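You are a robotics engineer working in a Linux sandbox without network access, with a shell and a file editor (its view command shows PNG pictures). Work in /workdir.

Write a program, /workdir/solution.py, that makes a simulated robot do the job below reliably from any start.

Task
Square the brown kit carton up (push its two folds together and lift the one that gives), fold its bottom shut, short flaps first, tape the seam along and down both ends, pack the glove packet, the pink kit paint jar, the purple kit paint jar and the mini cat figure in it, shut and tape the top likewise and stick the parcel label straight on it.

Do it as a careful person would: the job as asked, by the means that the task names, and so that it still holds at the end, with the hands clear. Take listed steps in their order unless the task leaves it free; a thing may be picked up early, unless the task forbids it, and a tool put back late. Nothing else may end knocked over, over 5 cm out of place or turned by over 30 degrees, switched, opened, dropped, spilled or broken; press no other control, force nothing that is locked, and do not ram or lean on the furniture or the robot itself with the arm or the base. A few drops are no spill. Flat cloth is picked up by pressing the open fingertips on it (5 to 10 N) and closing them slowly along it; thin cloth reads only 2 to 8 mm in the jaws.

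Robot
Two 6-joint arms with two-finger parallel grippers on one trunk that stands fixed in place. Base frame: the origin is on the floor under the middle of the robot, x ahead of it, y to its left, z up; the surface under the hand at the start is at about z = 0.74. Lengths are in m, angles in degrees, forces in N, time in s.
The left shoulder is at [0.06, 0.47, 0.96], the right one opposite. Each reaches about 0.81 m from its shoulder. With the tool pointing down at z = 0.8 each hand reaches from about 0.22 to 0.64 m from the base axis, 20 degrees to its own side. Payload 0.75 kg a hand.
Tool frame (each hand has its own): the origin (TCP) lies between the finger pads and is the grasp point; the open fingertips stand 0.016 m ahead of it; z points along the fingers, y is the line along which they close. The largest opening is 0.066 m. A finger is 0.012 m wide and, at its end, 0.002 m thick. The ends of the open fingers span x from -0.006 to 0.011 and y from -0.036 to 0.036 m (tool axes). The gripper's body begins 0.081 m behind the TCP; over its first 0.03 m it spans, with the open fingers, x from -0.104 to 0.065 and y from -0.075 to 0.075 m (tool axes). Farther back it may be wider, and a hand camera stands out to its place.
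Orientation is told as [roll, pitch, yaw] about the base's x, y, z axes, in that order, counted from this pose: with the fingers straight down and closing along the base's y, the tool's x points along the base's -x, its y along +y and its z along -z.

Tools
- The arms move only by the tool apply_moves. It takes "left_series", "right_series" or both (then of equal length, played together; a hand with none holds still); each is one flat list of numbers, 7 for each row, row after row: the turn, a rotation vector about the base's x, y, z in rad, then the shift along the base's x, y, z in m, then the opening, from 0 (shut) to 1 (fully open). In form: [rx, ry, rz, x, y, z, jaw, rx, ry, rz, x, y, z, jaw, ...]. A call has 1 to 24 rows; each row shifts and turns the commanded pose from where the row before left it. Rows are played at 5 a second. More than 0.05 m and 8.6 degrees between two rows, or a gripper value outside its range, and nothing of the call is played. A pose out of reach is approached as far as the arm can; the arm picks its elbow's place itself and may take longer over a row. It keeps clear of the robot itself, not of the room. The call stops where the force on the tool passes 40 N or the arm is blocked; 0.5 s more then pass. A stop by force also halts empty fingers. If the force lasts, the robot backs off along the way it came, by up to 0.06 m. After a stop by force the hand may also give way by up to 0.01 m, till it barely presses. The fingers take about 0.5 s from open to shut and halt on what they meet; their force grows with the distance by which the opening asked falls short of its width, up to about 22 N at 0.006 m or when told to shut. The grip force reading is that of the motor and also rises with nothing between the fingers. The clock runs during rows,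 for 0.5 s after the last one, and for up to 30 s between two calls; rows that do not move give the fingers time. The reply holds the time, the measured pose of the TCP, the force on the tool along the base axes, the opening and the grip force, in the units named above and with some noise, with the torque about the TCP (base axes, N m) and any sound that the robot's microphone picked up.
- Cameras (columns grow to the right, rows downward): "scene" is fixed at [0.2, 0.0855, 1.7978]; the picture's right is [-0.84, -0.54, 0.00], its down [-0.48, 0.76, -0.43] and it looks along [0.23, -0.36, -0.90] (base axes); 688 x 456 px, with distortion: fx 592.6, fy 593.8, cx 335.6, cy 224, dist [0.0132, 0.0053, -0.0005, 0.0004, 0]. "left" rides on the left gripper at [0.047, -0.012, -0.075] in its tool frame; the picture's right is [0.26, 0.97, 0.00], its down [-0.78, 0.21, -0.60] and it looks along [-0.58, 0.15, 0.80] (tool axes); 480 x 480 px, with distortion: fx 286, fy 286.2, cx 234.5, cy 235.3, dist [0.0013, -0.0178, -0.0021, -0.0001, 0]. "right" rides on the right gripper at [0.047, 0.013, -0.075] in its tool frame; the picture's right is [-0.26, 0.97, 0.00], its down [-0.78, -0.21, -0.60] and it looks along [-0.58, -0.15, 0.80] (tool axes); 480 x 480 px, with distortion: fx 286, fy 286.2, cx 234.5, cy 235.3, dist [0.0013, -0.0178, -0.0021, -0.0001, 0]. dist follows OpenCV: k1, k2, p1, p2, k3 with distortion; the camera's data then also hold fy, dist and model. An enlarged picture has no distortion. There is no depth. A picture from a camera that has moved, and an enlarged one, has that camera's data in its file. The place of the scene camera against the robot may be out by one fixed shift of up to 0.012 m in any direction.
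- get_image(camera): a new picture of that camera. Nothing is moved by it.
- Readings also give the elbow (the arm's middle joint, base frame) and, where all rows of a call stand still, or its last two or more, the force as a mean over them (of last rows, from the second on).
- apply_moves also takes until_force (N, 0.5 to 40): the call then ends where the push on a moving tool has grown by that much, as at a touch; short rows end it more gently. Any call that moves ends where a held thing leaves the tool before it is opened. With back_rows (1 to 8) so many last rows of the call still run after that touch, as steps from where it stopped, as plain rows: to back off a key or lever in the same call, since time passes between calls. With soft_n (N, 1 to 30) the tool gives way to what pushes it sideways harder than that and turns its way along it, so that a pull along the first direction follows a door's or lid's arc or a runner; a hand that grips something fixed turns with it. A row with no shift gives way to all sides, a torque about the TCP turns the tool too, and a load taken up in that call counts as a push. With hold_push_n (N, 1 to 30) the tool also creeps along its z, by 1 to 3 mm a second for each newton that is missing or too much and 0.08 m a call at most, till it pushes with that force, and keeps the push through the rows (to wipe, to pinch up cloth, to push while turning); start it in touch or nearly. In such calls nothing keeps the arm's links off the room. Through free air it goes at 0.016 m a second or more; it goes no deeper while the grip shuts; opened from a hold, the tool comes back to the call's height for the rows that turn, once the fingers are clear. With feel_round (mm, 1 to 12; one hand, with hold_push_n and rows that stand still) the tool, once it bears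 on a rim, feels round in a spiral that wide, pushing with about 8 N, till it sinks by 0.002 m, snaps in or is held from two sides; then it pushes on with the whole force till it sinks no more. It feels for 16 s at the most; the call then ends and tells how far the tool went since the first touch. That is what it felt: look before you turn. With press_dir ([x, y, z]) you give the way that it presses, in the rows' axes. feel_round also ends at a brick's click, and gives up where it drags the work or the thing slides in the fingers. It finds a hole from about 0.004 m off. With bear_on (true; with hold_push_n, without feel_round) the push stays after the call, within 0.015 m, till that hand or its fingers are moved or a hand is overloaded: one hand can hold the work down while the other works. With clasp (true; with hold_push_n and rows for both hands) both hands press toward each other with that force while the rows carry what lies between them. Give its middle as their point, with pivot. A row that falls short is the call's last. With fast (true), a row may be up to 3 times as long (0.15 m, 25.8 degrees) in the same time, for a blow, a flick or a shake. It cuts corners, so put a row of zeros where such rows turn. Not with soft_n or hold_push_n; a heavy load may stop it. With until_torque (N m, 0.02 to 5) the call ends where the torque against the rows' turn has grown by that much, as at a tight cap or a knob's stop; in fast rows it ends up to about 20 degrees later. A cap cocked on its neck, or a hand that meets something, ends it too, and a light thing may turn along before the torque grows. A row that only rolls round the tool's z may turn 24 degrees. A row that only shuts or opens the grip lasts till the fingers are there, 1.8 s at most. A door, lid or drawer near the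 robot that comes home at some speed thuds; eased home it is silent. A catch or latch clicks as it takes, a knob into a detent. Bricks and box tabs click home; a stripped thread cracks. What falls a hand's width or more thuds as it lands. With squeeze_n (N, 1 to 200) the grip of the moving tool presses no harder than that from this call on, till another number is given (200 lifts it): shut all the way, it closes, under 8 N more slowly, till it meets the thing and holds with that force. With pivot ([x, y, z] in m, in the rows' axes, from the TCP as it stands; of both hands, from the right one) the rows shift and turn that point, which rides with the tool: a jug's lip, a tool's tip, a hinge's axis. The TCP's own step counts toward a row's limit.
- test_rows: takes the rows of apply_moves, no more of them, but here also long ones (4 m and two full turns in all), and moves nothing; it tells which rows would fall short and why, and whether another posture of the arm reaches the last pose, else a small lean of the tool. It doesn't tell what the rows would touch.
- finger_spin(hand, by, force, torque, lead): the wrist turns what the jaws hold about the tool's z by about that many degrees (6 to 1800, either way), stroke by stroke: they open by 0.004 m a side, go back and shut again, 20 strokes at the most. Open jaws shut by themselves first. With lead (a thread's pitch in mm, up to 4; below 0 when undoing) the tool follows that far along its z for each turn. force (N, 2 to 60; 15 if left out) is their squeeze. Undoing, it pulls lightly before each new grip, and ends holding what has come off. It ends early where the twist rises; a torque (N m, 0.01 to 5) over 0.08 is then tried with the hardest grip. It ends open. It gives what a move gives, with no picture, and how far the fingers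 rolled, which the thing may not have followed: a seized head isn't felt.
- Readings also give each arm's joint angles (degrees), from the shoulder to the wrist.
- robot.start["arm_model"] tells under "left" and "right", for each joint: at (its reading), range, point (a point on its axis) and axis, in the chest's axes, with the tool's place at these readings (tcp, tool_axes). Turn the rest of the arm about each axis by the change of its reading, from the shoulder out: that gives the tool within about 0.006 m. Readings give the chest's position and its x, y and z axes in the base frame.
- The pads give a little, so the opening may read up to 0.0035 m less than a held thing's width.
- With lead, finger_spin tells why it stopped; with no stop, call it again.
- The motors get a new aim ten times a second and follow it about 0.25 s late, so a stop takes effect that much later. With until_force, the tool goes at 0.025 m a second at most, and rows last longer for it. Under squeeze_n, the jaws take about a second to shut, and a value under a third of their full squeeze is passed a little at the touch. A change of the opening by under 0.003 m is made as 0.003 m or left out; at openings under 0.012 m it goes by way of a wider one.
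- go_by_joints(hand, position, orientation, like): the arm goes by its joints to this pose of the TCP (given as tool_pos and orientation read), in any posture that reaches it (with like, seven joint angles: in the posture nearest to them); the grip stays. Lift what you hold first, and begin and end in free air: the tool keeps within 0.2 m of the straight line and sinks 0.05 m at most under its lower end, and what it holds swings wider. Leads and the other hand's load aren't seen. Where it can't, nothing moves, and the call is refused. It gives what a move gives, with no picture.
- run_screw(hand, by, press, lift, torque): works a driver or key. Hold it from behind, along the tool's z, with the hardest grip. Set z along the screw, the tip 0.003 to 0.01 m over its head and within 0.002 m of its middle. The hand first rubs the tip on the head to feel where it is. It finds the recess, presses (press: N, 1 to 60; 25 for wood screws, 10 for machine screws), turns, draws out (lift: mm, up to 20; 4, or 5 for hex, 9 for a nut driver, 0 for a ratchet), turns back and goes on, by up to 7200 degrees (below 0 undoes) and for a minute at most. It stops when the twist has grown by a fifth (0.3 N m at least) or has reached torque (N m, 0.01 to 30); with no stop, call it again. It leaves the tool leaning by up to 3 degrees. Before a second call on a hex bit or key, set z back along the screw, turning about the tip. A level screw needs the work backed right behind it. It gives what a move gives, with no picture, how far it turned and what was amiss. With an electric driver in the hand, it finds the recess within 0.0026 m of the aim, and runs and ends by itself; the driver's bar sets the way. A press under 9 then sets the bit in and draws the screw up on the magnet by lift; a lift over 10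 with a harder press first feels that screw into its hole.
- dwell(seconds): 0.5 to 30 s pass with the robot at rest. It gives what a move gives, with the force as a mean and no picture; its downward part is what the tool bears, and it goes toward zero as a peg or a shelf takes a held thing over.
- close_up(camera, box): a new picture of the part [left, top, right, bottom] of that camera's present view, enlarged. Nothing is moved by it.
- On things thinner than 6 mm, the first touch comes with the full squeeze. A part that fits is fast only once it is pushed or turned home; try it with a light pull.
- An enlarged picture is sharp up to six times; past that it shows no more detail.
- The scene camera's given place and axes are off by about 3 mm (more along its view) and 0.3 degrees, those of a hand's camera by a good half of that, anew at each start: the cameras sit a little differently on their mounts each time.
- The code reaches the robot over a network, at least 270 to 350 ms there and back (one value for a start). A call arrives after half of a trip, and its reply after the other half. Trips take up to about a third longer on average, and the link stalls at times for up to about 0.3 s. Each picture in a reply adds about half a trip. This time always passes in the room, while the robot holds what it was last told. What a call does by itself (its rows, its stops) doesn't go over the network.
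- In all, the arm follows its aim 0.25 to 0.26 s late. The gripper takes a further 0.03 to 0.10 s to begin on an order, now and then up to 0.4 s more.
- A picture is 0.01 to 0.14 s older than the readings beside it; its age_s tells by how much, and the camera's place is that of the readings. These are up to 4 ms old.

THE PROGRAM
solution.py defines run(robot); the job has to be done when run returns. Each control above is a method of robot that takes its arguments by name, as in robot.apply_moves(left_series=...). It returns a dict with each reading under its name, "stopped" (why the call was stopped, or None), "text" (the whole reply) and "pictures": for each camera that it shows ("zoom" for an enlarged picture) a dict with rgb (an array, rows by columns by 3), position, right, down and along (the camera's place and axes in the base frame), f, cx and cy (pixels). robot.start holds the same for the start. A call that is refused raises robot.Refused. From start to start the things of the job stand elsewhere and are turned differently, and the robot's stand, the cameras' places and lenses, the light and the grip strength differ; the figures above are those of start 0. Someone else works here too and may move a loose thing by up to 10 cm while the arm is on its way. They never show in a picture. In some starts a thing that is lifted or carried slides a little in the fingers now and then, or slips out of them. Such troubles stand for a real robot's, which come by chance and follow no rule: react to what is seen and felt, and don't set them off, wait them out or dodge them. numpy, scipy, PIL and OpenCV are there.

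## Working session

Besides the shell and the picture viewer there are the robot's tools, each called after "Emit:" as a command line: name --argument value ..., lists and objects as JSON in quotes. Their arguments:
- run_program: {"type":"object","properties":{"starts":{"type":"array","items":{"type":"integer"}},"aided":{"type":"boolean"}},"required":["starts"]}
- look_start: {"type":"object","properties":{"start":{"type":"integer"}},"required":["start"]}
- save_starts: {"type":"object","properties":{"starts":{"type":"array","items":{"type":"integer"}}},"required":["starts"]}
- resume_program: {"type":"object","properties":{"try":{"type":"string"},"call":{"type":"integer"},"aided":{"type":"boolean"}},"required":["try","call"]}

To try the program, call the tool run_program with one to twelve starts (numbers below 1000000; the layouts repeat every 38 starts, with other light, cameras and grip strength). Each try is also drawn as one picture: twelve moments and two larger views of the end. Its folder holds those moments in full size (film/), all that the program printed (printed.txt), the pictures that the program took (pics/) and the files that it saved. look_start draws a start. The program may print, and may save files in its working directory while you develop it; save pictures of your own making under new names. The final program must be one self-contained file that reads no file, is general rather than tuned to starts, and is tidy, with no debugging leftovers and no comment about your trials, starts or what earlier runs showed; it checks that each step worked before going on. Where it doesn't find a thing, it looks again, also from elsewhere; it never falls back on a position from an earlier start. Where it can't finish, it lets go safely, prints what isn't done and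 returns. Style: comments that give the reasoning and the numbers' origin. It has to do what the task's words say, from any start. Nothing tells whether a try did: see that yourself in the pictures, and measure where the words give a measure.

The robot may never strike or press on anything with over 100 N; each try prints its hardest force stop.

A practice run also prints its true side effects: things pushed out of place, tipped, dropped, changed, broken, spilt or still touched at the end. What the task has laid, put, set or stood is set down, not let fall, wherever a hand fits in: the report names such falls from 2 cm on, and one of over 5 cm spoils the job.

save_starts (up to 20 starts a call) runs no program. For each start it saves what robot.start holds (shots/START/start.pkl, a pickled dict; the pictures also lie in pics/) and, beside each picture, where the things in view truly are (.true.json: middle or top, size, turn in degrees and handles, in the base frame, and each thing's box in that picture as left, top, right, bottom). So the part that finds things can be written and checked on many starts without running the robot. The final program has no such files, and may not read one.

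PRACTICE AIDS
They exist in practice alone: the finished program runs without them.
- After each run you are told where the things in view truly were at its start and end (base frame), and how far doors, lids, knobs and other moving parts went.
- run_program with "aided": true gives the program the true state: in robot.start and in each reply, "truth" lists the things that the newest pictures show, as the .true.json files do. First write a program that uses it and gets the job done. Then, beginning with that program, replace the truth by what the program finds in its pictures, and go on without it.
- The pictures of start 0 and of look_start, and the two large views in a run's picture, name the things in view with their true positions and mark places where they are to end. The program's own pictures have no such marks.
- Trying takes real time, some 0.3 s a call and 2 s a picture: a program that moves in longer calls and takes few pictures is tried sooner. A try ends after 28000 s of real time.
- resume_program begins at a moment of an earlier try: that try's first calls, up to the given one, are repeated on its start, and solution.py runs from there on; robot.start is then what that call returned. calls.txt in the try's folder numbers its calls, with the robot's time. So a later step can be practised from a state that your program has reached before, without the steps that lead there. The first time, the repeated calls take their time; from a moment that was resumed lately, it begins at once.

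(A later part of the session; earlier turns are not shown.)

Emit:
resume_program --try "143_start296" --call 1182 --aided true

```text
start 296: the program ran to its end; ended at 2371 s after 42 calls; force stops 0; side effects: pk label is still touched; picture: runs/145_start296/film.png
truly, at the start (base frame, m): glove packet middle [0.321, 0.127, 0.753], turned -11.0 degrees; brown kit carton inside top [0.4, -0.29, 0.818], turned -104.0 degrees; kit paint jar middle [0.33, -0.113, 0.765], turned -42.0 degrees; kit paint jar middle [0.532, 0.176, 0.765], turned -106.0 degrees; mini cat figure middle [0.515, -0.133, 0.778], turned -91.0 degrees; parcel label middle [0.474, 0.006, 0.815], turned -58.0 degrees; label feeder middle [0.496, 0.02, 0.777], turned -58.0 degrees; brown kit carton back bottom flap middle [0.319, -0.424, 0.751], turned to 0.0 degrees (shut 90.0, open 0.0); brown kit carton front bottom flap middle [0.357, -0.279, 0.742], turned to 0.0 degrees (shut 90.0, open 0.0); brown kit carton left bottom flap middle [0.369, -0.246, 0.748], turned to 0.0 degrees (shut 90.0, open 0.0); brown kit carton back wall middle [0.405, -0.446, 0.751], turned to 178.0 degrees (shut 90.0, open 0.0); brown kit carton left wall middle [0.452, -0.267, 0.748], turned to 2.0 degrees (shut 90.0, open 0.0); brown kit carton right bottom flap middle [0.314, -0.459, 0.744], turned to -0.0 degrees (shut 90.0, open 0.0); brown kit carton right wall middle [0.397, -0.48, 0.744], turned to 2.0 degrees (shut 90.0, open 0.0); brown kit carton back top flap middle [0.491, -0.468, 0.751], turned to 0.0 degrees (shut 90.0, open 0.0); brown kit carton front top flap middle [0.529, -0.323, 0.742], turned to 0.0 degrees (shut 90.0, open 0.0)
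truly, at the end (base frame, m): brown kit carton middle [0.304, -0.163, 0.792], turned 125.0 degrees; parcel label middle [0.327, 0.153, 0.928], turned -58.0 degrees; brown kit carton right top flap middle [0.325, -0.055, 0.839], turned to 90.5 degrees (shut 90.0, open 0.0); brown kit carton right wall middle [0.302, -0.025, 0.792], turned to 87.4 degrees (shut 90.0, open 0.0); label feeder middle [0.411, 0.2, 0.777], turned -62.0 degrees; brown kit carton back top flap middle [0.395, -0.092, 0.843], turned to 90.3 degrees (shut 90.0, open 0.0); brown kit carton back wall middle [0.427, -0.071, 0.792], turned to 92.6 degrees (shut 90.0, open 0.0); brown kit carton front top flap middle [0.335, -0.141, 0.843], turned to 90.3 degrees (shut 90.0, open 0.0); brown kit carton left top flap middle [0.406, -0.178, 0.837], turned to 92.7 degrees (shut 90.0, open 0.0); brown kit carton front bottom flap middle [0.335, -0.141, 0.742], turned to 90.0 degrees (shut 90.0, open 0.0); brown kit carton left wall middle [0.429, -0.209, 0.792], turned to 87.4 degrees (shut 90.0, open 0.0)
truly, parts that move: brown kit carton back bottom flap turns from 90 (shut) to 0 (open) degrees: 0 at the start, -7.4 to 90.4 on the way, 90 at the end; brown kit carton front bottom flap turns from 90 (shut) to 0 (open) degrees: 0 at the start, -0.4 to 90.4 on the way, 90 at the end; brown kit carton left bottom flap turns from 90 (shut) to 0 (open) degrees: 0 at the start, -0.1 to 153.7 on the way, 89.7 at the end; brown kit carton back wall turns from 90 (shut) to 0 (open) degrees: 178 at the start, 45 to 178 on the way, 92.6 at the end; brown kit carton left wall turns from 90 (shut) to 0 (open) degrees: 2 at the start, 2 to 135 on the way, 87.4 at the end; brown kit carton right bottom flap turns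 from 90 (shut) to 0 (open) degrees: -0 at the start, -0 to 152.1 on the way, 89.7 at the end; brown kit carton right wall turns from 90 (shut) to 0 (open) degrees: 2 at the start, 2 to 135 on the way, 87.4 at the end; brown kit carton back top flap turns from 90 (shut) to 0 (open) degrees: 0 at the start, -101.2 to 90.4 on the way, 90.3 at the end
```

```bash
cd /workdir && cp old/final_142.py solution.py; ls -dt runs/* | head -3; cat $(ls -dt runs/*start296 | head -1)/log.txt
```

```text
runs/145_start296
runs/900_start296
runs/143_start296
resumed 1182
[70, 31, 94, -107, 36, -152] [42, -12, 109, 2, 83, 12]
[-80, 39, 58, 1, 85, 7] [-80, 39, 56, 1, 86, 7]
1185  [366,-116] h124.5 sk-2.6 n90 f90? l90 r90?
1193 before lag [1, 0, 1] w 0.025 tcp in label [16, -91, 32] F [-0.5, 0.7, -5.2] ([0.388, 0.187, 0.815], -62.0, 0)
1196 down False lag [-9, -11, 9] w 0.0245 tcp in label [7, -68, 17] F [-10.4, -14.2, 8.8] ([0.388, 0.187, 0.815], -62.0, 0)
1199 gripped lag [1, -3, 8] w 0.0 tcp in label [5, -55, 16] F [0.8, -3.8, 0.5] ([0.388, 0.188, 0.815], -62.0, 0)
1202 peeled True lag [1, 0, 0] w 0.0 tcp in label [2, -115, 68] F [0.7, 0.5, -4.9] ([0.388, 0.188, 0.815], -62.0, 0)
1206 label seen 0.19 [-33, -43, 78] 9.0 true ([239, -190, -30], 84, 0) (-1, 20) box [0, 1, -2]
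1208 check labe ok [4, 1, 0]
1211 before lag [0, -1, 1] w 0.025 tcp in label [16, -92, 32] F [2.4, -5.7, -0.4] ([0.388, 0.188, 0.815], -62.0, 0)
1216 down True lag [0, -1, -1] w 0.025 tcp in label [3, -55, 7] F [-0.9, 1.2, -5.1] ([0.388, 0.188, 0.815], -62.0, 0)
1219 gripped lag [4, -1, 9] w 0.0002 tcp in label [4, -52, 17] F [-1.4, 3.3, 6.0] ([0.39, 0.191, 0.827], -58.0, 9)
1222 peeled True lag [0, 0, -4] w 0.0 tcp in label [2, -116, 64] F [0.4, 0.4, -5.5] ([0.329, 0.156, 0.851], -58.0, 36)
TROUBLE take_label Trouble('enough') take_label>move 
```

```bash
cd /workdir && cmp solution.py old/final_142.py && cmp solution.py runs/143_start302/solution.py && echo "identical to the file of batch 143"; python3 -m py_compile solution.py && echo compiles; grep -nE "open\(|pickle|truth|np\.load|imread|imwrite" solution.py | head; grep -n "print(" solution.py; grep -nE "^(import|from) " solution.py; for s in $(seq 291 302); do echo "$s: $(cat runs/143_start$s/printed.txt | cut -c1-120)"; done; ls runs/145_start296 runs/145_start296/pics | grep -v json | tr '\n' ' '
```

```text
identical to the file of batch 143
compiles
1473:        print(text)
2739:            print(f"Stopped: {trouble}. Not done: {', '.join(name for name, _ in stages[done:])}.")
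2741:    print('The carton is packed, taped and labelled.')
11:import re
12:from contextlib import suppress
13:from copy import copy
14:from itertools import product
16:import cv2
17:import numpy as np
18:from scipy import ndimage
19:from scipy.optimize import least_squares
20:from scipy.spatial import cKDTree
21:from scipy.spatial.transform import Rotation
291: The carton is packed, taped and labelled.
292: Trying again, as the tape gun has slipped out of the fingers.
The carton is packed, taped and labelled.
293: Trying again, as the tape gun has slipped out of the fingers.
The carton is packed, taped and labelled.
294: The carton is packed, taped and labelled.
295: Trying again, as the tape does not stick to the end of the carton.
Trying again, as the tape does not stick to the end of the carton.
The carton is packed, taped and labelled.
296: Stopped: the label does not come off its feeder. Not done: sticking the label on straight, putting back what was moved a
297: The carton is packed, taped and labelled.
298: The carton is packed, taped and labelled.
299: The carton is packed, taped and labelled.
300: Trying again, as the tape does not stick to the end of the carton.
The carton is packed, taped and labelled.
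301: The carton is packed, taped and labelled.
302: The carton is packed, taped and labelled.
runs/145_start296: calls.txt film film.png log.txt moves.txt pics printed.txt shot_1185.pkl shot_1188.pkl shot_1192.pkl shot_1193.pkl shot_1195.pkl shot_1196.pkl shot_1198.pkl shot_1199.pkl shot_1201.pkl shot_1202.pkl shot_1205.pkl shot_1206.pkl shot_1208.pkl shot_1210.pkl shot_1211.pkl shot_1215.pkl shot_1216.pkl shot_1218.pkl shot_1219.pkl shot_1221.pkl shot_1222.pkl shot_1224.pkl solution.py  runs/145_start296/pics: 1251_zoom.png 1254_zoom.png 1258_zoom.png 1262_left.png 1263_zoom.png 1265_left.png 1266_zoom.png 1268_left.png 1269_zoom.png 1271_left.png 1272_zoom.png 1275_zoom.png 1276_zoom.png 1278_zoom.png 1280_left.png 1281_zoom.png 1285_left.png 1286_zoom.png 1288_left.png 1289_zoom.png 1291_left.png 1292_zoom.png 1294_scene.png 
```

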